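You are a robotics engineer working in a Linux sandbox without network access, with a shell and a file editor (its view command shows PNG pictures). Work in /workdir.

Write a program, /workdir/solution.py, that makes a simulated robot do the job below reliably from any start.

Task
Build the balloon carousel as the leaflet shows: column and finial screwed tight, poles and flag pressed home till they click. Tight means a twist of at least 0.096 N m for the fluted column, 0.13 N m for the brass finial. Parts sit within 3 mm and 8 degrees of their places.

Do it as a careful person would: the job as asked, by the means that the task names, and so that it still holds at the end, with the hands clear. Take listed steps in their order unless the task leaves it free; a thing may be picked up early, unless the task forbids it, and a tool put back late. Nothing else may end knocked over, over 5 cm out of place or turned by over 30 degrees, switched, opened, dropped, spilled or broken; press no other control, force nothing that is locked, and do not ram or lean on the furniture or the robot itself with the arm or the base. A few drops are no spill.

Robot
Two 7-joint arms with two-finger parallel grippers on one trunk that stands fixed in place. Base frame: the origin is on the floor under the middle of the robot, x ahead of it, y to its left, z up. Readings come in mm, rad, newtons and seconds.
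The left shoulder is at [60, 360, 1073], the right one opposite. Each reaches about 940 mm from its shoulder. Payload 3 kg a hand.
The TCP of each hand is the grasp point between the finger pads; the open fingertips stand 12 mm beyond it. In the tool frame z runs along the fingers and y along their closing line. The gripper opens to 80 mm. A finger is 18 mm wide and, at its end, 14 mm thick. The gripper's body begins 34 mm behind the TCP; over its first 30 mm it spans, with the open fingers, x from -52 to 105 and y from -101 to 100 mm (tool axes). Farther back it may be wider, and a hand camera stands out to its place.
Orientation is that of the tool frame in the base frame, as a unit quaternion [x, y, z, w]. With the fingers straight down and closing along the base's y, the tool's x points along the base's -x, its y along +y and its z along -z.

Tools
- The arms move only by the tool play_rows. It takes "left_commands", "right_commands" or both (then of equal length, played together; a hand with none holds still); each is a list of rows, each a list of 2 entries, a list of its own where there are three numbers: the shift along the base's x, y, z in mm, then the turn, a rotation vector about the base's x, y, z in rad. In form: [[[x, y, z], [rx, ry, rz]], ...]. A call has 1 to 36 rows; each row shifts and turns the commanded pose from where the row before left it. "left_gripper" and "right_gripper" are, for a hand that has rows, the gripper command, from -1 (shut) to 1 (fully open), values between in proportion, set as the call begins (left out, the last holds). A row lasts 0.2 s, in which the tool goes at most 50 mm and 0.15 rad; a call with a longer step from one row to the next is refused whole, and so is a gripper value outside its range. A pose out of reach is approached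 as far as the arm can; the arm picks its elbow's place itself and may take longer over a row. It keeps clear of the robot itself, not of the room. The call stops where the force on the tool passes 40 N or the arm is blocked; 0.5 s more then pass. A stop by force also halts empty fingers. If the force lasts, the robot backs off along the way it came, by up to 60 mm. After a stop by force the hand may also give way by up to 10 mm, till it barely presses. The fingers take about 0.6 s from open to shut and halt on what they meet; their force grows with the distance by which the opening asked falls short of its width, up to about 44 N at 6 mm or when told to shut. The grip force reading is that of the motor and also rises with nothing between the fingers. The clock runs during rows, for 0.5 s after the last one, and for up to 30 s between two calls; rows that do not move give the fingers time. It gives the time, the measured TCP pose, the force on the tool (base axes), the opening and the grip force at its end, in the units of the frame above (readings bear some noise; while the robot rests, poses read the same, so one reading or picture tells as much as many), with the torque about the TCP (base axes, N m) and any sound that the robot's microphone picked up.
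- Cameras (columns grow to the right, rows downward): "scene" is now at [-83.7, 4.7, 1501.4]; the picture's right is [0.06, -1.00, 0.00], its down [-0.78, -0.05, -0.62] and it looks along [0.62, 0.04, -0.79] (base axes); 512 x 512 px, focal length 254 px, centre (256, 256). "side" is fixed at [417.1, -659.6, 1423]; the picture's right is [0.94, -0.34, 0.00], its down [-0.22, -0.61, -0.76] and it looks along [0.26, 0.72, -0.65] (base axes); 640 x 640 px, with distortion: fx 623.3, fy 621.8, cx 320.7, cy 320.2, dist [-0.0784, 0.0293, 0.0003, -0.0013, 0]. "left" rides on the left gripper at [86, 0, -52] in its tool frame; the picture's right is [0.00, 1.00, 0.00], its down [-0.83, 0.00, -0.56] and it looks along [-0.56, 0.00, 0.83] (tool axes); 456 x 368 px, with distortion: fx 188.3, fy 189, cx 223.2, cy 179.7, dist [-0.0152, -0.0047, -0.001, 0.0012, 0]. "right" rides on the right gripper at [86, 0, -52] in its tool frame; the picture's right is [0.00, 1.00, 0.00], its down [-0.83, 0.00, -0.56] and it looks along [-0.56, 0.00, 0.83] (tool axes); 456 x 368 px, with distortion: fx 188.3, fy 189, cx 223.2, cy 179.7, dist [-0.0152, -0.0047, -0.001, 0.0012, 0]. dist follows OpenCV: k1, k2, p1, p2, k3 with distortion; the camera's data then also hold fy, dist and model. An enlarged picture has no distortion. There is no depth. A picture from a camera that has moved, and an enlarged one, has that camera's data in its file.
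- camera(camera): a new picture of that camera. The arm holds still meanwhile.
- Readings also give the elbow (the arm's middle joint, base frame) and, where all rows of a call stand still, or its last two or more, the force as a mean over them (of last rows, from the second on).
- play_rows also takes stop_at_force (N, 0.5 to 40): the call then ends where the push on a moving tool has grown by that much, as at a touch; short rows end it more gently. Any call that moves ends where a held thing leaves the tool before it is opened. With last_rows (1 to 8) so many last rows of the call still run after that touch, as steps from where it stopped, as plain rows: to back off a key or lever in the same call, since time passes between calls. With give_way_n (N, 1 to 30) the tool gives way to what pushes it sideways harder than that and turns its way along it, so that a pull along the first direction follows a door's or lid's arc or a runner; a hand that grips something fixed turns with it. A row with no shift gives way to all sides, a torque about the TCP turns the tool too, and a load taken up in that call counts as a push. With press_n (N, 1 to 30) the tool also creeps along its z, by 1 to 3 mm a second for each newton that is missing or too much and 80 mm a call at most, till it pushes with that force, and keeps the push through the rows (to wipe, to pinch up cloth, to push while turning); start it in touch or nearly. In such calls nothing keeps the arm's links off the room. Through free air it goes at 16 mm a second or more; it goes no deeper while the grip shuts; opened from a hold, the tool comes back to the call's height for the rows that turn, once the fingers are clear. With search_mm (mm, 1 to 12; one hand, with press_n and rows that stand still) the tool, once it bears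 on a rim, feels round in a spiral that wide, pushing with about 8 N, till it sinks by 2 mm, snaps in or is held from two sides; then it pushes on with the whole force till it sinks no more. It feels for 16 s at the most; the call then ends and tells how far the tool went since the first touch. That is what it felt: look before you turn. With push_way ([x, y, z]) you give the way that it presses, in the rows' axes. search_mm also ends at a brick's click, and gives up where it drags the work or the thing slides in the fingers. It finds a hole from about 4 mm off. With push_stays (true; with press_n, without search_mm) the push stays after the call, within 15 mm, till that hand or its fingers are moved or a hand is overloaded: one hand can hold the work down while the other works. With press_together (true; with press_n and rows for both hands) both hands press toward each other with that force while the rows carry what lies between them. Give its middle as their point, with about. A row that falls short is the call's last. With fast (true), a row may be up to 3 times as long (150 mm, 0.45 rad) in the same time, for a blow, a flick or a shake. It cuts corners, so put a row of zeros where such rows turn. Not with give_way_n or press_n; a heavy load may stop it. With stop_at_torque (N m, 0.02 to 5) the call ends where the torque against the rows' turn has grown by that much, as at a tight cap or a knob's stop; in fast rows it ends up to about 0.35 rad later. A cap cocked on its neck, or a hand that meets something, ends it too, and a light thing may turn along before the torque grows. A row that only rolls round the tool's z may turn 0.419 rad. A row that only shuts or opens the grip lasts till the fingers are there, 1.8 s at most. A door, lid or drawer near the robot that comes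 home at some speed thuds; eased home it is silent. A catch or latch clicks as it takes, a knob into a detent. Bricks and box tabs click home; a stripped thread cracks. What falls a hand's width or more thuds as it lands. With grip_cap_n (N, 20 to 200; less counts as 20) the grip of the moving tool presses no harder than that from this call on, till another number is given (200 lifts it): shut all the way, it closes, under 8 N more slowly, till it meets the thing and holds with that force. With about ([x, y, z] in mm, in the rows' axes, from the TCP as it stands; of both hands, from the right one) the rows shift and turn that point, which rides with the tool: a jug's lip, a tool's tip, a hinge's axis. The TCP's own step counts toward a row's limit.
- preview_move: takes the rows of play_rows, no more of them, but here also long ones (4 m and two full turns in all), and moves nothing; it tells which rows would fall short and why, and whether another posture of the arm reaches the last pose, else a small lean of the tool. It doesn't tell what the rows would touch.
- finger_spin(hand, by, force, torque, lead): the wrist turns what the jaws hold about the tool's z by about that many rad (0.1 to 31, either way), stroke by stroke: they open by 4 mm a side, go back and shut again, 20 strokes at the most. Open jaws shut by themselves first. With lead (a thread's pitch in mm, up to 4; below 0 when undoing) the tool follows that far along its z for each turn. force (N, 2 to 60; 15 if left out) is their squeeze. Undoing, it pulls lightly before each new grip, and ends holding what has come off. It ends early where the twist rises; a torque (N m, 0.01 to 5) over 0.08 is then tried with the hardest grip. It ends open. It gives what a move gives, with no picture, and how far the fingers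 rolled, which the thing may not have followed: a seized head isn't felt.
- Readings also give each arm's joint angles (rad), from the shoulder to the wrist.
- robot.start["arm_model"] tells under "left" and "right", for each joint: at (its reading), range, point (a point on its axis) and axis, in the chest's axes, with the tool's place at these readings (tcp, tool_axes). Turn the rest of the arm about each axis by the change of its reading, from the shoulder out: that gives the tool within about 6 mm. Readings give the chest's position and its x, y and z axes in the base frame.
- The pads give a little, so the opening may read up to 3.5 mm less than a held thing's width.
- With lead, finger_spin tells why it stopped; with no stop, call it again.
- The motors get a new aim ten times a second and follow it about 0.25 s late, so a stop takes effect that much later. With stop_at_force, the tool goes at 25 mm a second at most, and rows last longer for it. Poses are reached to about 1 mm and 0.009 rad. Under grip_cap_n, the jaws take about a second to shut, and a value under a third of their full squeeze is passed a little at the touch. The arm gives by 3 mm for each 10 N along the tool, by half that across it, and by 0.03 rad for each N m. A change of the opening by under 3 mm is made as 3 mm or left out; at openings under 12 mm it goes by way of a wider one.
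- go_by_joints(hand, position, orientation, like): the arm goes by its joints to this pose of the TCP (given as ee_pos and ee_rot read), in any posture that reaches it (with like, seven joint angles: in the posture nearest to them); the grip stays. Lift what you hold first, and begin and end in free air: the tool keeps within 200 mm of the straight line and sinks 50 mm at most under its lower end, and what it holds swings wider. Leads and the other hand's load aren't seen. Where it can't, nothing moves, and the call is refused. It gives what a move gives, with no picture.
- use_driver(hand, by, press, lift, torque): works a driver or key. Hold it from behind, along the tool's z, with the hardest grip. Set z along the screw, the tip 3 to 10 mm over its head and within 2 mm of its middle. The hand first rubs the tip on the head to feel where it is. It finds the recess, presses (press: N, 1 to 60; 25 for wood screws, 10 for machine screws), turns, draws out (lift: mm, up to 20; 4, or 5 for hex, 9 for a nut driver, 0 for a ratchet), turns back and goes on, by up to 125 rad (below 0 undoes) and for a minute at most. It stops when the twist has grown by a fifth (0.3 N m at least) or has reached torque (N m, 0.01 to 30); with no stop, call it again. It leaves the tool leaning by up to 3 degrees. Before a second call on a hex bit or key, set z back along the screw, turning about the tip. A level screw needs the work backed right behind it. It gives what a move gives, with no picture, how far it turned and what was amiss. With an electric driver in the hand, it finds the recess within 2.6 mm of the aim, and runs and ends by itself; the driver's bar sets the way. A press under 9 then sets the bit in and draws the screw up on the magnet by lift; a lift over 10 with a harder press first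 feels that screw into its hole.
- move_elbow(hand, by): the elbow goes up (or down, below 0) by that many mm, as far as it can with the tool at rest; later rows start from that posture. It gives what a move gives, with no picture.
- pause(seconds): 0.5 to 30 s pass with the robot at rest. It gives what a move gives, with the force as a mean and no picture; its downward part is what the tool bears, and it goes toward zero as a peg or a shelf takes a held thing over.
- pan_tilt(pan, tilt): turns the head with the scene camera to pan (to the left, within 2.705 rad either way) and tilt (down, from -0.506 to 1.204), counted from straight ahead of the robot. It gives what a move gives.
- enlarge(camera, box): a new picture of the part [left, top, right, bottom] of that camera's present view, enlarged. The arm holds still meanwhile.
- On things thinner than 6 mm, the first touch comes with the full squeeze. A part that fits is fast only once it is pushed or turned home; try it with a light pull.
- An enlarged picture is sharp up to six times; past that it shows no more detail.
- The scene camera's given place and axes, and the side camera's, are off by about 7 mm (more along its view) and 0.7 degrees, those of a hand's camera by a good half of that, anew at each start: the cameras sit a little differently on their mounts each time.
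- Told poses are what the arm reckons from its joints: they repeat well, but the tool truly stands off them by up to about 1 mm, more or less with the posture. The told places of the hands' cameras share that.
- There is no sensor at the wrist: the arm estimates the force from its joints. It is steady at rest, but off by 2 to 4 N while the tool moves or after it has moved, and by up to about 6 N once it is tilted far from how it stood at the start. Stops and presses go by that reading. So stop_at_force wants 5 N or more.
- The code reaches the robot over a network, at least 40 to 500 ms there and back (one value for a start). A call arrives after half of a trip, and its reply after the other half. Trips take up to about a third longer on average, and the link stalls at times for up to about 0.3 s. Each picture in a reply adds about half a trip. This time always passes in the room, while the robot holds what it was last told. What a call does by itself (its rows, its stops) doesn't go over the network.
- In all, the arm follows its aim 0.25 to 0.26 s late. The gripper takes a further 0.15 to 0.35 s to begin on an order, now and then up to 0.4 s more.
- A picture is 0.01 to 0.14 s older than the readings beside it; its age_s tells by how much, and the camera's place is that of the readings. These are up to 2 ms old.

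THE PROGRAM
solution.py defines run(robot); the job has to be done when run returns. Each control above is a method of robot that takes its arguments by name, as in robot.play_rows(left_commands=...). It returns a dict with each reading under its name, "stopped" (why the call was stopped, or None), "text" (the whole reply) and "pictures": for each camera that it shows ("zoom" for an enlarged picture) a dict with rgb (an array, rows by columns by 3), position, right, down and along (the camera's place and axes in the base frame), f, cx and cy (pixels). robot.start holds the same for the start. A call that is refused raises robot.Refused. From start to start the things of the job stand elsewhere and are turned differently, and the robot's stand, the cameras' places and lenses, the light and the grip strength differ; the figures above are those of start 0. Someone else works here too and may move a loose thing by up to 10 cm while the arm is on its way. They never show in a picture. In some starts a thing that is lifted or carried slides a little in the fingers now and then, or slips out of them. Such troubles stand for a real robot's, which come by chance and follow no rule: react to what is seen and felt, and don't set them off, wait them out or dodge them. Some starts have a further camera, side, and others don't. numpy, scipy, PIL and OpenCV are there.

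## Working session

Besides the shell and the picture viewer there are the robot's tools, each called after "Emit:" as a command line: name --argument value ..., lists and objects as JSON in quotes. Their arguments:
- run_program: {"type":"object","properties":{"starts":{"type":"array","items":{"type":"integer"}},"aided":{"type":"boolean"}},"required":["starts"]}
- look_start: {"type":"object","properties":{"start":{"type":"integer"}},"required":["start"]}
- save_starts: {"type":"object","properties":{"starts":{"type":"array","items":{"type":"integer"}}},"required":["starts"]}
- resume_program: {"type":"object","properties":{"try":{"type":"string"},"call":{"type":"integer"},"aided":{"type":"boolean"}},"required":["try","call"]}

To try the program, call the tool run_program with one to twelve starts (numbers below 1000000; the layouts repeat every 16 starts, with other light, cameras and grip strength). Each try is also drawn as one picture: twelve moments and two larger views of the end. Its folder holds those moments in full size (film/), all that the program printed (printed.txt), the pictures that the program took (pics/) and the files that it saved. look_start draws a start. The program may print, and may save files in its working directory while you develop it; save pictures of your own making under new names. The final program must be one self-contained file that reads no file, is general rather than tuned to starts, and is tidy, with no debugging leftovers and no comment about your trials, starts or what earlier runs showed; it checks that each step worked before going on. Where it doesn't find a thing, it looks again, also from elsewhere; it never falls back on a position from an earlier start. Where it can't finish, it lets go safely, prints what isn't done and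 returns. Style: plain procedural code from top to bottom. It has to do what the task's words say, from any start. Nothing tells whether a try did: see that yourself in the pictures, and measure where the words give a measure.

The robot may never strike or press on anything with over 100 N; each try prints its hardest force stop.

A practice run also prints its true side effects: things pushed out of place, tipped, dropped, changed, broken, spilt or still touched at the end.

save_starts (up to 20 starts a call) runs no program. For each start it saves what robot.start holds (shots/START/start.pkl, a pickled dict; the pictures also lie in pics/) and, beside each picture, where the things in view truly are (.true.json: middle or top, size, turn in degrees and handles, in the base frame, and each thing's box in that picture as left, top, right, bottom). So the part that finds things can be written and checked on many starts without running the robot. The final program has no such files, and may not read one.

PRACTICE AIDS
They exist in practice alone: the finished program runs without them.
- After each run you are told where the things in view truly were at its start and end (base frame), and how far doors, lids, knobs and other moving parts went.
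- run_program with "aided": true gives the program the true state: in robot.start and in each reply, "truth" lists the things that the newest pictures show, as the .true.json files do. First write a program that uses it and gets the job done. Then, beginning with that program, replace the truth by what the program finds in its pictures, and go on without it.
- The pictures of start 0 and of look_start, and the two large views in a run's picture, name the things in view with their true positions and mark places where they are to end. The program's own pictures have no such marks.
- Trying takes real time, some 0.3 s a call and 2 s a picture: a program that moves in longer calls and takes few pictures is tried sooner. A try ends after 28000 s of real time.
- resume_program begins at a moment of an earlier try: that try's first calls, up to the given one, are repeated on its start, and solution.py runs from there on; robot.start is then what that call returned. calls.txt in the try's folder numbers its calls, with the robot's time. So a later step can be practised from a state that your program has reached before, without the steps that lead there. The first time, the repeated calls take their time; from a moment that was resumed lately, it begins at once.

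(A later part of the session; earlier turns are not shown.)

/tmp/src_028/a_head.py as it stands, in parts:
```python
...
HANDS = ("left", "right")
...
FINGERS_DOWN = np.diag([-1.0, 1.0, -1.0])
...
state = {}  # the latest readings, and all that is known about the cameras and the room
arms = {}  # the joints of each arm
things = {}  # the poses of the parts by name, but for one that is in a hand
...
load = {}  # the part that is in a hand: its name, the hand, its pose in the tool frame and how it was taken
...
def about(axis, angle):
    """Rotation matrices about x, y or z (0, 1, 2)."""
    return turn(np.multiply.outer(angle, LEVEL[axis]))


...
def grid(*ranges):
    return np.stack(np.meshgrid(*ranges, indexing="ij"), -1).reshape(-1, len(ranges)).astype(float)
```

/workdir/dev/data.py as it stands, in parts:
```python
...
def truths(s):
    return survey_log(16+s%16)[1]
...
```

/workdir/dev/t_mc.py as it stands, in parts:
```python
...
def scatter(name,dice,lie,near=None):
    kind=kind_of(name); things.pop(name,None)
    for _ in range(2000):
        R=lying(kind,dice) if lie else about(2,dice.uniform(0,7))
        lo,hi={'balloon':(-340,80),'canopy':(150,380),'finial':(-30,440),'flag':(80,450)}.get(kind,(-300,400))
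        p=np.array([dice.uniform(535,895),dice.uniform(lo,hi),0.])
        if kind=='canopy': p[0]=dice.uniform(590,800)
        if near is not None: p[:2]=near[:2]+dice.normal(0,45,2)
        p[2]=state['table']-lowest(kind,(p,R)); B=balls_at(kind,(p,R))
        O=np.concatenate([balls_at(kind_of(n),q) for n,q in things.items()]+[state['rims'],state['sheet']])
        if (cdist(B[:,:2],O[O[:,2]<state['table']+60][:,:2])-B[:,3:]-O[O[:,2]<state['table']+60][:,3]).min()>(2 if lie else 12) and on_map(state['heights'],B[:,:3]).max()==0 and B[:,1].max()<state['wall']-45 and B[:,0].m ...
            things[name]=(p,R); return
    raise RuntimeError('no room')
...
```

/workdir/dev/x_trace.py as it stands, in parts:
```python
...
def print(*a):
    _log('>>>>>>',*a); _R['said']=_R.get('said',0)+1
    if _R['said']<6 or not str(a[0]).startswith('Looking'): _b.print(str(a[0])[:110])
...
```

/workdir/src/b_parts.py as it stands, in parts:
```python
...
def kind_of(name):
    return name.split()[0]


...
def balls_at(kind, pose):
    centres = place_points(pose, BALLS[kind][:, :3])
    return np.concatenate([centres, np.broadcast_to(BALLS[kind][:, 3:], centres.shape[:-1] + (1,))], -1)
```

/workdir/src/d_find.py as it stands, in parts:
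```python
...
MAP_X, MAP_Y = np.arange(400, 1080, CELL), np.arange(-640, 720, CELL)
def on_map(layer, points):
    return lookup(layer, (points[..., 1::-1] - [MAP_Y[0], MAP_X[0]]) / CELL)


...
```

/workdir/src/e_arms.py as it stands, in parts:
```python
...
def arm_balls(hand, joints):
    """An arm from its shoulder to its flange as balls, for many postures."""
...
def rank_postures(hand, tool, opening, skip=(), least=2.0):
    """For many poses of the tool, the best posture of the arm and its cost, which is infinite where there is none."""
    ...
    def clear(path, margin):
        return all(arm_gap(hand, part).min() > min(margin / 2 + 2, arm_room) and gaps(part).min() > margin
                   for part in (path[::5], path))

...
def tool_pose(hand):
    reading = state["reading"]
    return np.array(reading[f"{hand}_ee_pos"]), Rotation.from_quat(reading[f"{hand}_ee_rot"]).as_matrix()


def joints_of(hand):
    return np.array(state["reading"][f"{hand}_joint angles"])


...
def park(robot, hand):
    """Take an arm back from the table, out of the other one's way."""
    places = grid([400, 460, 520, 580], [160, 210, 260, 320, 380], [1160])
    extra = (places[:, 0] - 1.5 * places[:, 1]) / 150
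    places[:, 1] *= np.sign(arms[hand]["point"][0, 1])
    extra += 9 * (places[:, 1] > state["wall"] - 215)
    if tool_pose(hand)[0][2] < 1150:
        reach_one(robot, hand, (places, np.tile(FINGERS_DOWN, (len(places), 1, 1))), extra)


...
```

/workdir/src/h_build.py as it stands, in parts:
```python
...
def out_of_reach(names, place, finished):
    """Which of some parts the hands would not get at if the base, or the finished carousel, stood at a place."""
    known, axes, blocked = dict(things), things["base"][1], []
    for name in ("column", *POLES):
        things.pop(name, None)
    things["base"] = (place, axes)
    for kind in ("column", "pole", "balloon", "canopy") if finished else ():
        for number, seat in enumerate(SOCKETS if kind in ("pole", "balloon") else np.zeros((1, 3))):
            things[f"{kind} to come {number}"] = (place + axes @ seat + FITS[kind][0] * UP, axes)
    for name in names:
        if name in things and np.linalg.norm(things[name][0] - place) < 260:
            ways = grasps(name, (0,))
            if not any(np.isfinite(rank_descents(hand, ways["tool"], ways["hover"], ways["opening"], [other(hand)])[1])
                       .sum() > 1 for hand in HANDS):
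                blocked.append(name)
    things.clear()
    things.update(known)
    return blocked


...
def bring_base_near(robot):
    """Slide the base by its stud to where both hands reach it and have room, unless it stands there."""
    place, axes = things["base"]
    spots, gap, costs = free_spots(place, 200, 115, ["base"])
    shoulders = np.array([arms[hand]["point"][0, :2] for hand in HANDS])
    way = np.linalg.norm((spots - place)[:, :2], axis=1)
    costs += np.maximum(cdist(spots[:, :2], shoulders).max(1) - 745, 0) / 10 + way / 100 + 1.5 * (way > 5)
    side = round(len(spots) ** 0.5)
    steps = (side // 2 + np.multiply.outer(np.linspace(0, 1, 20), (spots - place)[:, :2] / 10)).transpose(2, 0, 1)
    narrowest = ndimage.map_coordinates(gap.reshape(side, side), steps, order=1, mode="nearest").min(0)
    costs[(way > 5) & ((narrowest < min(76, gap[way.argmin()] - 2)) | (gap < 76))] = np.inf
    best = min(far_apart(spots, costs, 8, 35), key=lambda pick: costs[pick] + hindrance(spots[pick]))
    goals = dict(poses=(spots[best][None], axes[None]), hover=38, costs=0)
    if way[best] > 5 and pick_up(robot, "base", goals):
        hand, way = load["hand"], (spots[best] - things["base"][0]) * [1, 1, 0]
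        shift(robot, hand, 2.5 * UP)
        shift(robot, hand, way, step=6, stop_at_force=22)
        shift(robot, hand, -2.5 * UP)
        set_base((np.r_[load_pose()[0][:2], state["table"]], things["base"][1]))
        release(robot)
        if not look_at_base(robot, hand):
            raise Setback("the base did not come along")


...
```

```bash
cd /workdir; cat > /tmp/b.py <<'EOF'
import sys; seeds=sys.argv[1:]; sys.argv=sys.argv[:1]
exec(open('/workdir/dev/t_mc.py').read())
def load_fail(seed):
    n,name,st,ar,th,se,lo=pickle.load(open(f'/tmp/mcfail_{seed}.pkl','rb'))
    for a,b in ((state,st),(arms,ar),(things,th),(seats,se),(load,lo)): a.clear(); a.update(b)
    return name
np.set_printoptions(precision=2,suppress=True,linewidth=160)
for seed in seeds:
    name=load_fail(seed); print(seed,name,'wall',state['wall'],'base',things['base'][0],load.get('hand'),[tool_pose(h)[0] for h in HANDS])
    print(arm_balls('left',joints_of('left')[None])[0])
    places=grid([280,340,400,460],[160,210,260,320,380],[1160,1260,1360])
    for yaw in (0,-0.8,0.8):
        j,c=rank_postures('left',(places,np.tile(about(2,yaw)@FINGERS_DOWN,(len(places),1,1))),80,['right'],8)
        print(yaw); 
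        for p,cc,jj in zip(places,c,j):
            if np.isfinite(cc) and p[1]>200: print('  ',p,round(cc,2),jj)
EOF
python3 /tmp/b.py 57
```

```text
57 pole 4 wall 496.0 base [597.   140.   720.06] right [array([ 400.,  260., 1160.]), array([ 832.7 , -144.71,  919.06])]
[[ -82.33  304.44 1232.91   65.  ]
 [ -80.02  311.82 1368.69   65.  ]
 [ -80.49  213.69 1334.23   65.  ]
 [ -13.22  238.49 1419.62   62.  ]
 [  55.79  242.08 1408.46   60.  ]
 [ 137.    201.23 1395.72   50.  ]
 [ 222.36  175.63 1382.18   48.  ]
 [ 316.28  175.5  1367.04   56.  ]
 [ 311.87  260.39 1367.04   54.  ]
 [ 400.    260.   1405.     50.  ]
 [ 400.    260.   1360.     50.  ]
 [ 400.    260.   1300.     52.  ]]
0
   [ 280.  210. 1160.] 0.66 [-0.2  -1.14  0.5   2.6   0.45  1.63  0.05]
   [ 280.  210. 1260.] 0.48 [-0.51 -1.15  0.5   2.28  0.48  1.92 -0.12]
   [ 280.  260. 1160.] 0.75 [-0.45 -1.27  0.5   2.63  0.48  1.72 -0.21]
   [ 280.  320. 1160.] 0.91 [-0.78 -1.37  0.5   2.65  0.5   1.8  -0.54]
   [ 280.  380. 1160.] 1.07 [-0.09 -1.13  0.    2.7  -0.    1.58 -0.09]
   [ 280.  380. 1260.] 0.61 [-0.09 -1.02  0.    2.39 -0.    1.77 -0.09]
   [ 280.  380. 1360.] 0.62 [-0.09 -0.87  0.    2.04 -0.    1.97 -0.09]
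   [ 340.  210. 1160.] 0.48 [-0.21 -0.91  0.5   2.51  0.39  1.49  0.08]
   [ 340.  210. 1260.] 0.48 [-0.39 -0.9   0.5   2.22  0.39  1.74  0.01]
   [ 340.  210. 1360.] 0.48 [-0.53 -0.8   0.5   1.87  0.38  1.97 -0.01]
   [ 340.  260. 1160.] 0.51 [-0.39 -1.    0.5   2.55  0.42  1.54 -0.12]
   [ 340.  260. 1260.] 0.48 [-0.6  -0.99  0.5   2.25  0.42  1.8  -0.21]
   [ 340.  260. 1360.] 0.48 [-0.81 -0.9   0.5   1.9   0.43  2.04 -0.27]
   [ 340.  320. 1160.] 0.59 [-0.62 -1.07  0.5   2.57  0.43  1.58 -0.36]
   [ 340.  320. 1260.] 0.49 [-0.87 -1.06  0.5   2.27  0.45  1.85 -0.48]
   [ 340.  320. 1360.] 0.5 [-1.17 -1.    0.5   1.9   0.49  2.12 -0.61]
   [ 340.  380. 1160.] 0.77 [-0.84 -1.08  0.5   2.58  0.44  1.59 -0.58]
   [ 340.  380. 1260.] 0.65 [-0.07 -0.84  0.    2.31 -0.    1.67 -0.07]
   [ 340.  380. 1360.] 0.66 [-1.42 -1.02  0.5   1.9   0.51  2.14 -0.86]
   [ 400.  210. 1160.] 0.48 [-0.22 -0.7   0.5   2.4   0.32  1.38  0.11]
   [ 400.  210. 1260.] 0.48 [-0.33 -0.68  0.5   2.12  0.31  1.63  0.09]
   [ 400.  210. 1360.] 0.48 [-0.4  -0.57  0.5   1.78  0.28  1.87  0.11]
   [ 400.  260. 1160.] 0.48 [-0.37 -0.76  0.5   2.44  0.34  1.41 -0.05]
   [ 400.  260. 1260.] 0.48 [-0.5  -0.75  0.5   2.16  0.33  1.66 -0.09]
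   [ 400.  260. 1360.] 0.48 [-0.59 -0.64  0.5   1.81  0.31  1.9  -0.07]
   [ 400.  320. 1160.] 0.48 [-0.55 -0.81  0.5   2.46  0.36  1.43 -0.24]
   [ 400.  320. 1260.] 0.48 [-0.69 -0.8   0.5   2.18  0.35  1.69 -0.29]
   [ 400.  320. 1360.] 0.48 [-0.8  -0.69  0.5   1.83  0.33  1.92 -0.28]
   [ 400.  380. 1160.] 0.65 [-0.73 -0.82  0.5   2.47  0.36  1.44 -0.42]
   [ 400.  380. 1260.] 0.65 [-0.87 -0.81  0.5   2.18  0.36  1.69 -0.47]
   [ 400.  380. 1360.] 0.65 [-0.98 -0.7   0.5   1.84  0.33  1.92 -0.46]
   [ 460.  210. 1160.] 0.48 [-0.24 -0.48  0.5   2.27  0.23  1.32  0.15]
   [ 460.  210. 1260.] 0.48 [-0.3  -0.47  0.5   2.    0.22  1.57  0.15]
   [ 460.  210. 1360.] 0.48 [-0.32 -0.36  0.5   1.64  0.18  1.82  0.19]
   [ 460.  260. 1160.] 0.48 [-0.36 -0.54  0.5   2.3   0.26  1.33  0.01]
   [ 460.  260. 1260.] 0.48 [-0.44 -0.53  0.5   2.03  0.24  1.58  0.01]
   [ 460.  260. 1360.] 0.48 [-0.47 -0.42  0.5   1.68  0.2   1.83  0.04]
   [ 460.  320. 1160.] 0.48 [-0.52 -0.58  0.5   2.33  0.27  1.34 -0.15]
   [ 460.  320. 1260.] 0.48 [-0.6  -0.57  0.5   2.06  0.26  1.59 -0.16]
   [ 460.  320. 1360.] 0.48 [-0.64 -0.46  0.5   1.71  0.22  1.84 -0.12]
   [ 460.  380. 1160.] 0.64 [-0.67 -0.58  0.5   2.33  0.27  1.34 -0.3 ]
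   [ 460.  380. 1260.] 0.64 [-0.75 -0.57  0.5   2.06  0.26  1.6  -0.31]
   [ 460.  380. 1360.] 0.64 [-0.79 -0.46  0.5   1.71  0.22  1.84 -0.28]
-0.8
   [ 280.  210. 1160.] 0.68 [-0.2  -1.14  0.5   2.6   0.45  1.63 -0.75]
   [ 280.  210. 1260.] 0.51 [-0.51 -1.15  0.5   2.28  0.48  1.92 -0.92]
   [ 280.  260. 1160.] 0.79 [-0.45 -1.27  0.5   2.63  0.48  1.72 -1.01]
   [ 280.  320. 1160.] 0.94 [-0.78 -1.37  0.5   2.65  0.5   1.8  -1.34]
   [ 280.  380. 1160.] 0.97 [-0.09 -1.13  0.    2.7  -0.    1.58 -0.89]
   [ 280.  380. 1260.] 0.5 [-0.09 -1.02  0.    2.39 -0.    1.77 -0.89]
   [ 280.  380. 1360.] 0.52 [-0.09 -0.87  0.    2.04 -0.    1.97 -0.89]
   [ 340.  210. 1160.] 0.5 [-0.21 -0.91  0.5   2.51  0.39  1.49 -0.72]
   [ 340.  210. 1260.] 0.5 [-0.39 -0.9   0.5   2.22  0.39  1.74 -0.79]
   [ 340.  210. 1360.] 0.51 [-0.53 -0.8   0.5   1.87  0.38  1.98 -0.81]
   [ 340.  260. 1160.] 0.54 [-0.39 -1.    0.5   2.55  0.42  1.54 -0.92]
   [ 340.  260. 1260.] 0.51 [-0.61 -0.99  0.5   2.25  0.42  1.8  -1.01]
   [ 340.  260. 1360.] 0.52 [-0.81 -0.9   0.5   1.9   0.43  2.04 -1.07]
   [ 340.  320. 1160.] 0.62 [-0.62 -1.07  0.5   2.57  0.43  1.58 -1.16]
   [ 340.  320. 1260.] 0.52 [-0.87 -1.06  0.5   2.27  0.45  1.85 -1.28]
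   [ 340.  320. 1360.] 0.53 [-1.17 -1.    0.5   1.9   0.49  2.12 -1.41]
   [ 340.  380. 1160.] 0.66 [-0.84 -1.08  0.5   2.58  0.44  1.58 -1.38]
   [ 340.  380. 1260.] 0.54 [-0.07 -0.84  0.    2.31 -0.    1.67 -0.87]
   [ 340.  380. 1360.] 0.56 [-1.42 -1.02  0.5   1.9   0.51  2.14 -1.66]
   [ 400.  210. 1160.] 0.5 [-0.23 -0.7   0.5   2.4   0.32  1.38 -0.69]
   [ 400.  210. 1260.] 0.5 [-0.33 -0.68  0.5   2.12  0.31  1.63 -0.71]
   [ 400.  210. 1360.] 0.5 [-0.4  -0.57  0.5   1.78  0.28  1.87 -0.69]
   [ 400.  260. 1160.] 0.51 [-0.37 -0.76  0.5   2.44  0.34  1.41 -0.85]
   [ 400.  260. 1260.] 0.51 [-0.5  -0.75  0.5   2.16  0.33  1.66 -0.89]
   [ 400.  260. 1360.] 0.51 [-0.59 -0.64  0.5   1.81  0.31  1.9  -0.87]
   [ 400.  320. 1160.] 0.51 [-0.55 -0.81  0.5   2.46  0.36  1.43 -1.05]
   [ 400.  320. 1260.] 0.52 [-0.69 -0.8   0.5   2.18  0.35  1.69 -1.09]
   [ 400.  320. 1360.] 0.52 [-0.8  -0.69  0.5   1.83  0.33  1.92 -1.08]
   [ 400.  380. 1160.] 0.54 [-0.73 -0.82  0.5   2.47  0.36  1.44 -1.22]
   [ 400.  380. 1260.] 0.54 [-0.87 -0.81  0.5   2.18  0.36  1.69 -1.27]
   [ 400.  380. 1360.] 0.54 [-0.98 -0.7   0.5   1.84  0.33  1.92 -1.26]
   [ 460.  210. 1160.] 0.5 [-0.24 -0.48  0.5   2.27  0.23  1.32 -0.65]
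   [ 460.  210. 1260.] 0.5 [-0.3  -0.47  0.5   2.    0.22  1.57 -0.65]
   [ 460.  210. 1360.] 0.5 [-0.32 -0.36  0.5   1.64  0.18  1.82 -0.61]
   [ 460.  260. 1160.] 0.5 [-0.36 -0.54  0.5   2.3   0.26  1.33 -0.79]
   [ 460.  260. 1260.] 0.5 [-0.44 -0.53  0.5   2.03  0.24  1.58 -0.79]
   [ 460.  260. 1360.] 0.5 [-0.47 -0.42  0.5   1.68  0.2   1.83 -0.76]
   [ 460.  320. 1160.] 0.51 [-0.52 -0.58  0.5   2.33  0.27  1.34 -0.95]
   [ 460.  320. 1260.] 0.51 [-0.6  -0.57  0.5   2.06  0.26  1.59 -0.96]
   [ 460.  320. 1360.] 0.51 [-0.64 -0.46  0.5   1.71  0.22  1.84 -0.92]
   [ 460.  380. 1160.] 0.54 [-0.67 -0.58  0.5   2.33  0.27  1.34 -1.1 ]
   [ 460.  380. 1260.] 0.54 [-0.75 -0.57  0.5   2.06  0.26  1.6  -1.11]
   [ 460.  380. 1360.] 0.54 [-0.79 -0.46  0.5   1.71  0.22  1.84 -1.08]
0.8
   [ 280.  210. 1160.] 0.69 [-0.2  -1.14  0.5   2.6   0.45  1.63  0.85]
   [ 280.  210. 1260.] 0.5 [-0.51 -1.15  0.5   2.28  0.48  1.92  0.68]
   [ 280.  260. 1160.] 0.77 [-0.45 -1.27  0.5   2.63  0.48  1.72  0.59]
   [ 280.  320. 1160.] 0.9 [-0.78 -1.37  0.5   2.65  0.5   1.8   0.26]
   [ 280.  380. 1160.] 0.96 [-1.06 -1.38  0.5   2.65  0.51  1.82 -0.03]
   [ 280.  380. 1260.] 0.5 [-0.09 -1.02  0.    2.39 -0.    1.77  0.71]
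   [ 280.  380. 1360.] 0.52 [-0.09 -0.87  0.    2.04 -0.    1.97  0.71]
   [ 340.  210. 1160.] 0.51 [-0.21 -0.91  0.5   2.51  0.39  1.49  0.88]
   [ 340.  210. 1260.] 0.51 [-0.39 -0.9   0.5   2.22  0.39  1.74  0.81]
   [ 340.  210. 1360.] 0.51 [-0.53 -0.8   0.5   1.87  0.38  1.97  0.79]
   [ 340.  260. 1160.] 0.54 [-0.39 -1.    0.5   2.55  0.42  1.54  0.68]
   [ 340.  260. 1260.] 0.5 [-0.6  -0.99  0.5   2.25  0.42  1.8   0.59]
   [ 340.  260. 1360.] 0.5 [-0.81 -0.9   0.5   1.9   0.43  2.04  0.53]
   [ 340.  320. 1160.] 0.6 [-0.62 -1.07  0.5   2.57  0.43  1.58  0.44]
   [ 340.  320. 1260.] 0.49 [-0.87 -1.06  0.5   2.27  0.45  1.85  0.32]
   [ 340.  320. 1360.] 0.48 [-1.17 -1.    0.5   1.9   0.49  2.12  0.19]
   [ 340.  380. 1160.] 0.62 [-0.84 -1.08  0.5   2.58  0.44  1.58  0.22]
   [ 340.  380. 1260.] 0.5 [-1.09 -1.07  0.5   2.27  0.45  1.86  0.1 ]
   [ 340.  380. 1360.] 0.5 [-1.42 -1.02  0.5   1.9   0.51  2.14 -0.05]
   [ 400.  210. 1160.] 0.51 [-0.22 -0.7   0.5   2.4   0.32  1.38  0.91]
   [ 400.  210. 1260.] 0.51 [-0.33 -0.68  0.5   2.12  0.31  1.63  0.89]
   [ 400.  210. 1360.] 0.51 [-0.4  -0.57  0.5   1.78  0.28  1.87  0.91]
   [ 400.  260. 1160.] 0.51 [-0.37 -0.76  0.5   2.44  0.34  1.41  0.75]
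   [ 400.  260. 1260.] 0.51 [-0.5  -0.75  0.5   2.16  0.33  1.66  0.72]
   [ 400.  260. 1360.] 0.51 [-0.59 -0.64  0.5   1.81  0.31  1.9   0.73]
   [ 400.  320. 1160.] 0.5 [-0.55 -0.81  0.5   2.46  0.36  1.43  0.56]
   [ 400.  320. 1260.] 0.5 [-0.69 -0.8   0.5   2.18  0.35  1.69  0.51]
   [ 400.  320. 1360.] 0.5 [-0.8  -0.69  0.5   1.83  0.33  1.92  0.52]
   [ 400.  380. 1160.] 0.51 [-0.73 -0.82  0.5   2.47  0.36  1.44  0.38]
   [ 400.  380. 1260.] 0.51 [-0.87 -0.81  0.5   2.18  0.36  1.69  0.33]
   [ 400.  380. 1360.] 0.51 [-0.98 -0.7   0.5   1.84  0.33  1.92  0.34]
   [ 460.  210. 1160.] 0.52 [-0.24 -0.48  0.5   2.27  0.23  1.32  0.95]
   [ 460.  210. 1260.] 0.52 [-0.3  -0.47  0.5   2.    0.22  1.57  0.95]
   [ 460.  210. 1360.] 0.52 [-0.32 -0.36  0.5   1.64  0.18  1.82  0.99]
   [ 460.  260. 1160.] 0.51 [-0.36 -0.54  0.5   2.3   0.26  1.33  0.81]
   [ 460.  260. 1260.] 0.51 [-0.44 -0.53  0.5   2.03  0.24  1.58  0.81]
   [ 460.  260. 1360.] 0.51 [-0.47 -0.42  0.5   1.68  0.2   1.83  0.85]
   [ 460.  320. 1160.] 0.5 [-0.52 -0.58  0.5   2.33  0.27  1.34  0.65]
   [ 460.  320. 1260.] 0.5 [-0.6  -0.57  0.5   2.06  0.26  1.59  0.64]
   [ 460.  320. 1360.] 0.5 [-0.64 -0.46  0.5   1.71  0.22  1.84  0.68]
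   [ 460.  380. 1160.] 0.52 [-0.67 -0.58  0.5   2.33  0.27  1.34  0.5 ]
   [ 460.  380. 1260.] 0.52 [-0.75 -0.57  0.5   2.06  0.26  1.6   0.49]
   [ 460.  380. 1360.] 0.52 [-0.79 -0.46  0.5   1.71  0.22  1.84  0.52]
```

```bash
cd /workdir; python3 - <<'EOF'
import sys
sys.path.insert(0,'/workdir/dev'); from ed import Ed
with Ed('src/e_arms.py') as e:
    e.rep("places = grid([400, 460, 520, 580], [160, 210, 260, 320, 380], [1160])","places = grid([340, 400, 460, 520, 580], [160, 210, 260, 320, 380], [1160])")
with Ed('src/h_build.py') as e:
    e.rep("np.linalg.norm(things[name][0] - place) < 260","np.linalg.norm(things[name][0] - place) < 400")
    e.rep("""    costs += np.maximum(cdist(spots[:, :2], shoulders).max(1) - 745, 0) / 10 + way / 100 + 1.5 * (way > 5)
""","""    costs += np.maximum(cdist(spots[:, :2], shoulders).max(1) - 745, 0) / 10 + way / 100 + 1.5 * (way > 5)
    costs += np.maximum(np.abs(spots[:, 1]) - 90, 0) / 25
""")
with Ed('dev/t_mc.py') as e:
    e.rep("        if near is not None: p[:2]=near[:2]+dice.normal(0,45,2)\n","        if near is not None: p[:2]=near[:2]+dice.normal(0,45,2)\n        if min(np.linalg.norm(p+[0,0,740]-arms[h]['point'][0]) for h in HANDS)>935 or (p[0]>865 and p[1]>300): continue\n")
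EOF
head -20 dev/fake.py; python3 dev/build.py; (timeout 560 python3 dev/t_mc.py 49 50; timeout 560 python3 dev/t_mc.py 57 58; timeout 500 python3 dev/t_mc.py 1 30) 2>&1 | cut -c1-300
```

```text
exec(open('/workdir/dev/vt.py').read())
# a kinematic stand-in for the robot, to check plans without the simulator
class Fake:
    def __init__(s,start): s.start=start; s.r=dict(start); s.n=0; s.say=True
    def set(s,h,q):
        p,R=arm_chain(h,q[None])[0]; s.r=dict(s.r); s.r[h+'_joint angles']=q; s.r[h+'_ee_pos']=p[0]; s.r[h+'_ee_rot']=Rotation.from_matrix(R[0]).as_quat(); return s.r
    def go_by_joints(s,hand,position,orientation,like):
        if s.say: print('  gbj',hand,np.round(position),np.round(like,2))
        return s.set(hand,np.array(like))
    def play_rows(s,**k):
        h='left' if 'left_commands' in k else 'right'; rows=np.array(k[h+'_commands']); q=joints_of(h)[None]; p,R=tool_pose(h)
        for d,w in rows: p=p+d; R=turn(w)@R; q=solve_joints(h,(p[None],R[None]),q)[0]
        if s.say and rows.any(): print('  rows',h,len(rows),p.round())
        if h+'_gripper' in k: s.r=dict(s.r); s.r[h+'_opening']=40*(k[h+'_gripper']+1)
        return s.set(h,q[0])
def load_cal(s):
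    cal=pickle.load(open('/tmp/cal.pkl','rb')); D=cal_log(s); r=Fake(dict(D['start'],pictures=None)); begin(r); state['white']={}
    for h in HANDS: b,state['offset'][h],state['white'][h]=cal[s,h]
    things['base']=((cal[s,'left'][0][0]+b[0])/2,b[1]); state['table']=things['base'][0][2]
    return r,D['V'],D['C'],truths(s)
2189 lines
ok 49 028_start73 [] [719.  69.] [689.  39.] 26 | shift_aside flag [867. 109.] z-52 t102 True
ok 57 027_start63 [] [737.  60.] [627. 120.] 21 | shift_aside flag [857. 175.] z-121 t92 True
ok 2 027_start62 [] [660.  58.] [660.  58.] 21 | 
ok 1 027_start61 [] [711.  89.] [601.  89.] 23 | 
ok 4 027_start64 [] [713. -12.] [713. -12.] 21 | 
ok 3 027_start63 [] [737.  60.] [597. -10.] 30 | shift_aside flag [808. 405.] z-31 t102 False ; push_out flag [808. 405.] z-31 t102 True ; shift_aside flag [834. 397.] z-31 t102 True
ok 5 027_start65 [] [808.  82.] [718.  42.] 24 | 
ok 6 027_start66 [] [678.   9.] [638. -81.] 23 | 
ok 7 027_start67 [] [751. 111.] [691.  31.] 21 | shift_aside flag [591. 179.] z1 t102 False ; shift_aside flag [591. 179.] z1 t102 True
ok 8 028_start68 [] [762.  10.] [712.  -0.] 32 | !! there is no way to bring the finial to its place ; shift_aside flag [697. 138.] z-114 t102 True
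ok 9 028_start69 [] [720. -30.] [660. -60.] 23 | 
ok 10 028_start70 [] [650.  38.] [610.  78.] 24 | shift_aside flag [763. 122.] z-130 t102 True
ok 11 028_start71 [] [670.  -9.] [670.  -9.] 19 | 
ok 12 028_start72 [] [745. -24.] [695.  36.] 23 | 
ok 13 028_start73 [] [719.  69.] [609. 129.] 23 | 
ok 15 028_start75 [] [624.  30.] [624.  30.] 21 | 
ok 14 028_start74 [] [697. -72.] [657. -92.] 23 | shift_aside flag [821. 159.] z30 t102 False ; shift_aside flag [821. 159.] z30 t102 True
ok 17 028_start83 [] [751. 111.] [681.  51.] 22 | shift_aside flag [732. 267.] z-23 t92 False ; shift_aside flag [732. 267.] z-23 t92 False ; push_out flag [732. 267.] z-23 t92 True
FAIL 16 028_start80 ['finial'] [713. -12.] [713. -12.] 38 | shift_aside finial [800. 216.] z0 t0 False ; shift_aside flag [775. 210.] z-53 t92 False ; shift_aside finial [800. 216.] z0 t0 False ; push_out finial [800. 216.] z0 t0 False ; shift_aside finial [800. 216.] z0 t0 False ; push_out finial [
ok 18 027_start60 [] [774.  94.] [774.  14.] 23 | 
ok 19 027_start61 [] [711.  89.] [661.  79.] 27 | shift_aside flag [833. 133.] z38 t102 True ; shift_aside flag [757. 202.] z-172 t102 True
ok 20 027_start62 [] [660.  58.] [660.  58.] 26 | shift_aside finial [814.  52.] z0 t0 True
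ok 21 027_start63 [] [737.  60.] [697.  30.] 24 | shift_aside balloon yellow [694. -64.] z0 t0 True
FAIL 22 027_start64 ['flag'] [713. -12.] [713. -12.] 37 | shift_aside flag [842. 434.] z15 t102 False ; push_out flag [842. 434.] z15 t102 False ; shift_aside flag [842. 434.] z15 t102 False ; push_out flag [842. 434.] z15 t102 False ; shift_aside flag [842. 434.] z15 t102 False ; push_out flag [842
ok 23 027_start65 [] [808.  82.] [768.  22.] 20 | 
ok 25 027_start67 [] [751. 111.] [681.  51.] 23 | shift_aside flag [565. 232.] z-79 t102 True
ok 24 027_start66 [] [678.   9.] [648. -11.] 29 | shift_aside flag [624. 372.] z103 t102 True
ok 26 028_start68 [] [762.  10.] [682. -60.] 27 | shift_aside balloon yellow [865. -34.] z0 t0 True ; shift_aside flag [778. 405.] z26 t102 True
ok 27 028_start69 [] [720. -30.] [680. -60.] 24 | shift_aside finial [859. -10.] z0 t0 True
ok 28 028_start70 [] [650.  38.] [650.  38.] 23 | shift_aside flag [777. 129.] z-149 t92 True
ok 29 028_start71 [] [670.  -9.] [650. -39.] 24 | 
```

```bash
cd /workdir; python3 /tmp/a.py 16 22; cat > /tmp/c.py <<'EOF'
import sys; sys.argv=sys.argv[:1]
exec(open('/workdir/dev/fake.py').read())
for s in range(16):
    T=truths(s)
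    print(s,' '.join(f"{t['name'][:14]}:{t['centre'][0]:.0f},{t['centre'][1]:.0f}" for t in T if any(k in t['name'] for k in ('flag','finial','base','canopy'))))
EOF
python3 /tmp/c.py
```

```text
16 finial [799.87 215.9  718.94] back 957.2892050900326 wall 492.0 base [713.   -12.   718.94] drop -1.730414016968325 heights [0.]
   left gap max -0.1 0 postures 0 descents 0
   right gap max -0.1 0 postures 0 descents 0
22 flag [841.91 434.47 728.43] back 1076.0 wall 492.0 base [713.   -12.   719.56] drop -0.5745966859631153 heights [0.]
   left gap max -41.5 0 postures 0 descents 0
   right gap max -41.5 0 postures 0 descents 0
0 carousel base:713,-12 striped canopy:676,195 brass finial:834,-14 little flag:810,392
1 carousel base:808,82 striped canopy:687,260 brass finial:689,103 little flag:849,270
2 carousel base:678,9 striped canopy:656,197 brass finial:793,425 little flag:717,398
3 carousel base:751,111 striped canopy:635,349 brass finial:859,237 little flag:849,319
4 carousel base:762,10 striped canopy:620,260 brass finial:620,79 little flag:872,340
5 carousel base:720,-30 striped canopy:658,207 brass finial:805,156 little flag:883,276
6 carousel base:650,38 striped canopy:699,271 brass finial:568,240 little flag:795,279
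7 carousel base:670,-9 striped canopy:636,177 brass finial:703,400 little flag:689,311
8 carousel base:745,-24 striped canopy:604,193 brass finial:763,363 little flag:724,188
9 carousel base:719,69 striped canopy:615,258 brass finial:694,372 little flag:585,100
10 carousel base:697,-72 striped canopy:576,174 brass finial:716,205 little flag:696,122
11 carousel base:624,30 striped canopy:602,178 brass finial:753,405 little flag:733,181
12 carousel base:774,94 striped canopy:638,369 brass finial:851,317 little flag:764,444
13 carousel base:711,89 striped canopy:622,418 brass finial:568,261 little flag:668,253
14 carousel base:660,58 striped canopy:654,367 brass finial:831,426 little flag:625,191
15 carousel base:737,60 striped canopy:605,323 brass finial:779,200 little flag:544,183
```

```bash
cd /workdir; cat > /tmp/d.py <<'EOF'
import sys; seeds=sys.argv[1:]; sys.argv=sys.argv[:1]
exec(open('/workdir/dev/t_mc.py').read())
def load_fail(seed):
    n,name,st,ar,th,se,lo=pickle.load(open(f'/tmp/mcfail_{seed}.pkl','rb'))
    for a,b in ((state,st),(arms,ar),(things,th),(seats,se),(load,lo)): a.clear(); a.update(b)
    return name
import matplotlib; matplotlib.use('Agg'); import matplotlib.pyplot as plt
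fig,ax=plt.subplots(1,len(seeds),figsize=(7*len(seeds),8),squeeze=False)
for a,seed in zip(ax[0],seeds):
    name=load_fail(seed)
    a.imshow(state['heights'].T,origin='lower',extent=[MAP_X[0],MAP_X[-1],MAP_Y[0],MAP_Y[-1]],vmax=60,cmap='Greys')
    for n,p in things.items():
        for b in balls_at(kind_of(n),p): a.add_patch(plt.Circle(b[:2],b[3],color='r' if n==name else 'b',alpha=.3))
    for b in np.concatenate([state['sheet'],state['rims']]): a.add_patch(plt.Circle(b[:2],b[3],color='g',alpha=.2))
    a.axhline(state['wall']); a.plot(state['back'],MAP_Y); a.set_title(f'{seed} {name}')
plt.tight_layout(); plt.savefig('/tmp/d.png',dpi=70)
EOF
python3 /tmp/d.py 16 22
```

```text
Traceback (most recent call last):
  File "/tmp/d.py", line 7, in <module>
    import matplotlib; matplotlib.use('Agg'); import matplotlib.pyplot as plt
    ^^^^^^^^^^^^^^^^^
ModuleNotFoundError: No module named 'matplotlib'
```

View /tmp/d.png

```text
The path /tmp/d.png does not exist. Please provide a valid path.
```

```bash
cd /workdir; cat > /tmp/d.py <<'EOF'
import sys; seeds=sys.argv[1:]; sys.argv=sys.argv[:1]
exec(open('/workdir/dev/t_mc.py').read())
def load_fail(seed):
    n,name,st,ar,th,se,lo=pickle.load(open(f'/tmp/mcfail_{seed}.pkl','rb'))
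    for a,b in ((state,st),(arms,ar),(things,th),(seats,se),(load,lo)): a.clear(); a.update(b)
    return name
ims=[]
for seed in seeds:
    name=load_fail(seed)
    X,Y=np.meshgrid(np.arange(1050,450,-1),np.arange(600,-450,-1),indexing='ij')
    h=on_map(state['heights'],np.stack([X,Y,X],-1).astype(float)); im=np.repeat((255-np.clip(h*4,0,200)).astype(np.uint8)[...,None],3,2).copy()
    px=lambda b:(int(600-b[1]),int(1050-b[0]))
    for b in np.concatenate([state['sheet'],state['rims']]): cv2.circle(im,px(b),int(b[3]),(0,160,0),1)
    for n,p in things.items():
        for b in balls_at(kind_of(n),p): cv2.circle(im,px(b),int(b[3]),(0,0,255) if n==name else (255,0,0),1)
    cv2.line(im,px((450,state['wall'])),px((1050,state['wall'])),(0,0,0),2); ims.append(im)
cv2.imwrite('/tmp/d.png',np.vstack(ims))
EOF
python3 /tmp/d.py 16 22
```

```text
(no output)
```

View /tmp/d.png

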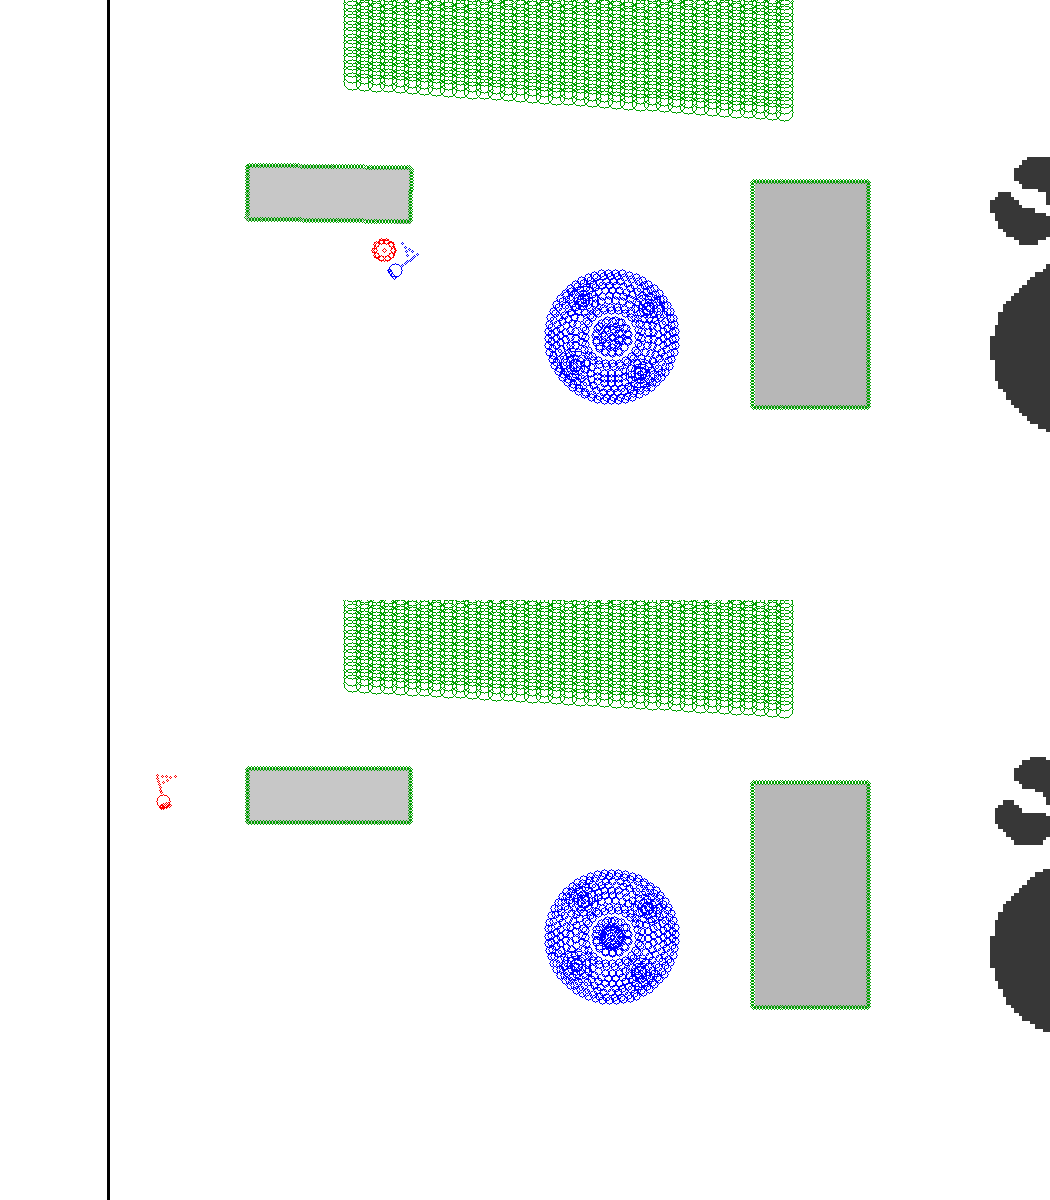

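```bash
cd /workdir; timeout 575 python3 dev/t_mc.py 100 136 drop 2>&1 | cut -c1-420
```

```text
ok 100 028_start70 [] [650.  38.] [610.  48.] 54 | shift_aside finial [835.   4.] z0 t0 True ; shift_aside flag [617. 434.] z-150 t102 True ; drop pole 3 ; shift_aside pole 3 [ 655. -184.] z177 t92 True ; shift_aside pole 3 [ 631. -183.] z147 t92 True ; shift_aside pole 3 [801.  67.] z177 t92 True ; drop finial ; shift_aside finial [722. 128.] z-45 t90 True ; shift_aside finial [722. 128.] z-45 t90 True ; shift_aside
FAIL 101 028_start71 ['pole 2'] [670.  -9.] [630.  31.] 66 | drop column ; shift_aside column [884. 201.] z-118 t90 False ; push_out column [884. 201.] z-118 t90 True ; shift_aside column [875. 167.] z-118 t90 False ; push_out column [875. 167.] z-118 t90 True ; shift_aside column [867. 116.] z-118 t90 False ; push_out column [867. 116.] z-118 t90 True ; shift_aside column [850.  82.] z-118 t90 False ; push_out colum
ok 102 028_start72 [] [745. -24.] [595. -74.] 28 | drop column ; shift_aside column [776.  93.] z-78 t90 True ; drop balloon red ; shift_aside balloon red [ 881. -214.] z147 t77 False ; push_out balloon red [ 881. -214.] z147 t77 True ; shift_aside balloon red [ 898. -265.] z147 t77 True ; drop balloon yellow
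ok 103 028_start73 [] [719.  69.] [719.  69.] 30 | drop pole 1 ; shift_aside pole 1 [ 679. -164.] z32 t92 True ; drop balloon red ; shift_aside balloon red [569. 114.] z37 t77 False ; push_out balloon red [569. 114.] z37 t77 True ; shift_aside balloon red [586.  89.] z37 t77 True ; drop flag
FAIL 104 028_start74 ['pole 1'] [697. -72.] [647. -12.] 38 | drop pole 1 ; shift_aside pole 1 [ 678. -163.] z7 t92 False ; push_out pole 1 [ 678. -163.] z7 t92 True ; shift_aside pole 1 [ 653. -171.] z7 t92 False ; push_out pole 1 [ 653. -171.] z7 t92 False ; shift_aside pole 1 [ 653. -171.] z7 t92 False ; push_out pole 1 [ 653. -171.] z7 t92 False ; shift_aside pole 1 [ 653. -171.] z7 t92 False ; push_out pole 1 [ 6
FAIL 105 028_start75 ['pole 2'] [624.  30.] [624.  30.] 27 | shift_aside flag [547. 112.] z-12 t92 True ; drop pole 1 ; drop pole 2 ; shift_aside pole 2 [ 722. -176.] z-172 t92 False ; push_out pole 2 [ 722. -176.] z-172 t92 True ; shift_aside pole 2 [ 671. -184.] z-172 t92 False ; push_out pole 2 [ 671. -184.] z-172 t92 True ; shift_aside pole 2 [ 646. -193.] z-172 t92 False ; push_out pole 2 [ 646. -193.] z-172 t92
ok 107 028_start83 [] [751. 111.] [691.  31.] 35 | shift_aside balloon yellow [854.  31.] z0 t0 True ; drop pole 3 ; shift_aside pole 3 [540. -86.] z85 t92 False ; push_out pole 3 [540. -86.] z85 t92 True ; shift_aside pole 3 [557. -35.] z85 t92 True ; drop balloon red ; drop finial
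FAIL 106 028_start80 ['pole 2'] [713. -12.] [713. -12.] 48 | shift_aside balloon green [855.  32.] z0 t0 True ; shift_aside flag [809. 137.] z-144 t92 True ; drop pole 2 ; shift_aside pole 2 [ 617. -100.] z-82 t92 False ; push_out pole 2 [ 617. -100.] z-82 t92 True ; shift_aside pole 2 [ 609. -126.] z-82 t92 False ; push_out pole 2 [ 609. -126.] z-82 t92 True ; shift_aside pole 2 [ 617. -168.] z-82 t92 False ; push_o
ok 108 027_start60 [] [774.  94.] [774.  94.] 20 | shift_aside finial [759.   1.] z0 t0 True ; drop pole 3 ; drop balloon blue ; drop flag
FAIL 109 027_start61 ['pole 3'] [711.  89.] [601.  99.] 27 | drop pole 3 ; shift_aside pole 3 [ 535. -166.] z-70 t92 True ; shift_aside pole 3 [830.  90.] z170 t92 True ; shift_aside pole 3 [830. 104.] z170 t92 True ; shift_aside pole 3 [830. 102.] z170 t92 True ; !! there is no way to take the pole 3 ; shift_aside pole 3 [830. 101.] z170 t92 True ; shift_aside pole 3 [830. 100.] z170 t92 True ; shift_aside pole 3 [8
FAIL 110 027_start62 ['pole 1'] [660.  58.] [660.  58.] 51 | shift_aside flag [686. 207.] z-27 t92 True ; drop pole 1 ; shift_aside pole 1 [707. -81.] z39 t92 False ; push_out pole 1 [707. -81.] z39 t92 False ; shift_aside pole 1 [707. -81.] z39 t92 False ; push_out pole 1 [707. -81.] z39 t92 False ; shift_aside pole 1 [707. -81.] z39 t92 False ; push_out pole 1 [707. -81.] z39 t92 False ; shift_aside pole 1 [707. -8
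FAIL 111 027_start63 ['column'] [737.  60.] [687. -20.] 69 | drop column ; shift_aside column [875. 186.] z-110 t90 False ; push_out column [875. 186.] z-110 t90 False ; shift_aside column [875. 186.] z-110 t90 False ; push_out column [875. 186.] z-110 t90 False ; shift_aside column [875. 186.] z-110 t90 False ; push_out column [875. 186.] z-110 t90 False ; shift_aside column [875. 186.] z-110 t90 False ; push_out co
FAIL 112 027_start64 ['pole 1'] [713. -12.] [713. -12.] 42 | shift_aside flag [744. 150.] z36 t92 False ; drop pole 1 ; shift_aside pole 1 [ 791. -130.] z50 t92 False ; push_out pole 1 [ 791. -130.] z50 t92 False ; shift_aside pole 1 [ 791. -130.] z50 t92 False ; push_out pole 1 [ 791. -130.] z50 t92 False ; shift_aside pole 1 [ 791. -130.] z50 t92 False ; push_out pole 1 [ 791. -130.] z50 t92 False ; shift_aside pol
ok 113 027_start65 [] [808.  82.] [708.  12.] 24 | drop column ; drop balloon blue ; shift_aside balloon blue [ 582. -319.] z-140 t77 True ; drop balloon green
ok 114 027_start66 [] [678.   9.] [678.   9.] 24 | drop pole 2 ; shift_aside pole 2 [ 692. -152.] z14 t92 True ; shift_aside pole 2 [ 832. -135.] z134 t92 True ; drop balloon green ; drop flag
FAIL 115 027_start67 ['pole 3'] [751. 111.] [661. 141.] 37 | shift_aside flag [551. 182.] z-81 t102 True ; drop pole 3 ; shift_aside pole 3 [584. -68.] z73 t92 False ; push_out pole 3 [584. -68.] z73 t92 True ; shift_aside pole 3 [626. -68.] z73 t92 True ; shift_aside pole 3 [840.  82.] z-167 t92 True ; shift_aside pole 3 [840.  73.] z-167 t92 True ; !! there is no way to take the pole 3 ; shift_aside pole 3 [840.  7
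FAIL 116 028_start68 ['pole 3'] [762.  10.] [702. -20.] 44 | shift_aside balloon blue [876. -72.] z0 t0 False ; shift_aside balloon green [866. -29.] z0 t0 False ; shift_aside flag [720. 153.] z100 t102 False ; drop pole 3 ; shift_aside pole 3 [ 658. -104.] z1 t92 False ; push_out pole 3 [ 658. -104.] z1 t92 True ; shift_aside pole 3 [ 692. -112.] z1 t92 False ; push_out pole 3 [ 692. -112.] z1 t92 True ; shift_aside
ok 117 028_start69 [] [720. -30.] [620.  30.] 29 | shift_aside balloon yellow [859.  15.] z0 t0 True ; drop pole 3 ; shift_aside pole 3 [ 778. -122.] z44 t92 True ; shift_aside pole 3 [ 729. -101.] z164 t92 True ; shift_aside pole 3 [759. 123.] z164 t92 True ; drop balloon yellow ; shift_aside balloon yellow [ 711. -106.] z-2 t77 True ; drop flag
FAIL 118 028_start70 ['pole 4'] [650.  38.] [650.  38.] 47 | drop pole 2 ; shift_aside pole 2 [ 769. -136.] z-169 t92 False ; push_out pole 2 [ 769. -136.] z-169 t92 True ; shift_aside pole 2 [ 803. -111.] z-169 t92 True ; drop pole 4 ; shift_aside pole 4 [869. -70.] z-172 t92 False ; push_out pole 4 [869. -70.] z-172 t92 False ; shift_aside pole 4 [869. -70.] z-172 t92 False ; push_out pole 4 [869. -70.] z-172 t92 F
FAIL 119 028_start71 ['pole 1'] [670.  -9.] [670.  -9.] 51 | shift_aside finial [839.  32.] z0 t0 True ; drop column ; shift_aside column [795. 171.] z-91 t90 False ; push_out column [795. 171.] z-91 t90 True ; shift_aside column [812. 145.] z-91 t90 True ; drop pole 1 ; shift_aside pole 1 [ 699. -131.] z10 t92 False ; push_out pole 1 [ 699. -131.] z10 t92 False ; shift_aside pole 1 [ 699. -131.] z10 t92 False ; push
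ok 120 028_start72 [] [745. -24.] [695. -34.] 30 | shift_aside balloon blue [843. -58.] z0 t0 True ; shift_aside flag [791. 151.] z-86 t92 False ; drop balloon red ; drop balloon yellow ; drop flag ; shift_aside flag [737. 176.] z124 t102 False ; push_out flag [737. 176.] z124 t102 True
ok 122 028_start74 [] [697. -72.] [ 597. -102.] 42 | drop pole 3 ; shift_aside pole 3 [ 698. -158.] z9 t92 True ; shift_aside pole 3 [810. -56.] z-171 t92 True ; shift_aside pole 3 [810. -54.] z-171 t92 True ; shift_aside pole 3 [810. -53.] z-171 t92 True ; !! there is no way to take the pole 3 ; shift_aside pole 3 [810. -53.] z-171 t92 True ; shift_aside pole 3 [810. -52.] z-171 t92 True ; shift_aside pole 3 [810. -
FAIL 121 028_start73 ['column'] [719.  69.] [689.  39.] 93 | drop column ; shift_aside column [837. 141.] z73 t90 False ; push_out column [837. 141.] z73 t90 True ; shift_aside column [829.  90.] z73 t90 False ; push_out column [829.  90.] z73 t90 True ; shift_aside column [829.  56.] z73 t90 False ; push_out column [829.  56.] z73 t90 True ; shift_aside column [829.  13.] z73 t90 False ; push_out column [829.  13.] 
FAIL 123 028_start75 ['balloon red'] [624.  30.] [624.  30.] 37 | drop pole 2 ; shift_aside pole 2 [ 667. -167.] z92 t92 True ; drop balloon red ; shift_aside balloon red [865.  86.] z72 t77 False ; push_out balloon red [865.  86.] z72 t77 False ; shift_aside balloon red [865.  86.] z72 t77 False ; push_out balloon red [865.  86.] z72 t77 False ; shift_aside balloon red [865.  86.] z72 t77 False ; push_out balloon re
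FAIL 124 028_start80 ['pole 1'] [713. -12.] [693. -32.] 19 | drop column ; drop pole 1 ; shift_aside pole 1 [ 625. -191.] z90 t92 True ; shift_aside pole 1 [ 673. -284.] z-150 t92 True ; shift_aside pole 1 [ 693. -310.] z-150 t92 True ; shift_aside pole 1 [ 693. -306.] z-150 t92 True ; !! there is no way to take the pole 1 ; shift_aside pole 1 [ 693. -303.] z-150 t92 True ; shift_aside pole 1 [ 693. -311.] z-150 t92 
ok 125 028_start83 [] [751. 111.] [641.  61.] 28 | drop pole 3 ; shift_aside pole 3 [597. -72.] z8 t92 True ; shift_aside pole 3 [840. 125.] z-172 t92 True ; drop balloon red ; shift_aside balloon red [810.  93.] z-54 t77 True ; drop finial
FAIL 126 027_start60 ['pole 1'] [774.  94.] [614.  44.] 41 | drop pole 1 ; shift_aside pole 1 [636. -29.] z19 t92 False ; push_out pole 1 [636. -29.] z19 t92 False ; shift_aside pole 1 [636. -29.] z19 t92 False ; push_out pole 1 [636. -29.] z19 t92 False ; shift_aside pole 1 [636. -29.] z19 t92 False ; push_out pole 1 [636. -29.] z19 t92 False ; shift_aside pole 1 [636. -29.] z19 t92 False ; push_out pole 1 [636. -29
FAIL 127 027_start61 ['column'] [711.  89.] [691.  39.] 33 | shift_aside flag [850. 281.] z30 t92 False ; drop column ; shift_aside column [859. 248.] z-95 t90 False ; push_out column [859. 248.] z-95 t90 False ; shift_aside column [859. 248.] z-95 t90 False ; push_out column [859. 248.] z-95 t90 False ; shift_aside column [859. 248.] z-95 t90 False ; push_out column [859. 248.] z-95 t90 False ; shift_aside column [8
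```

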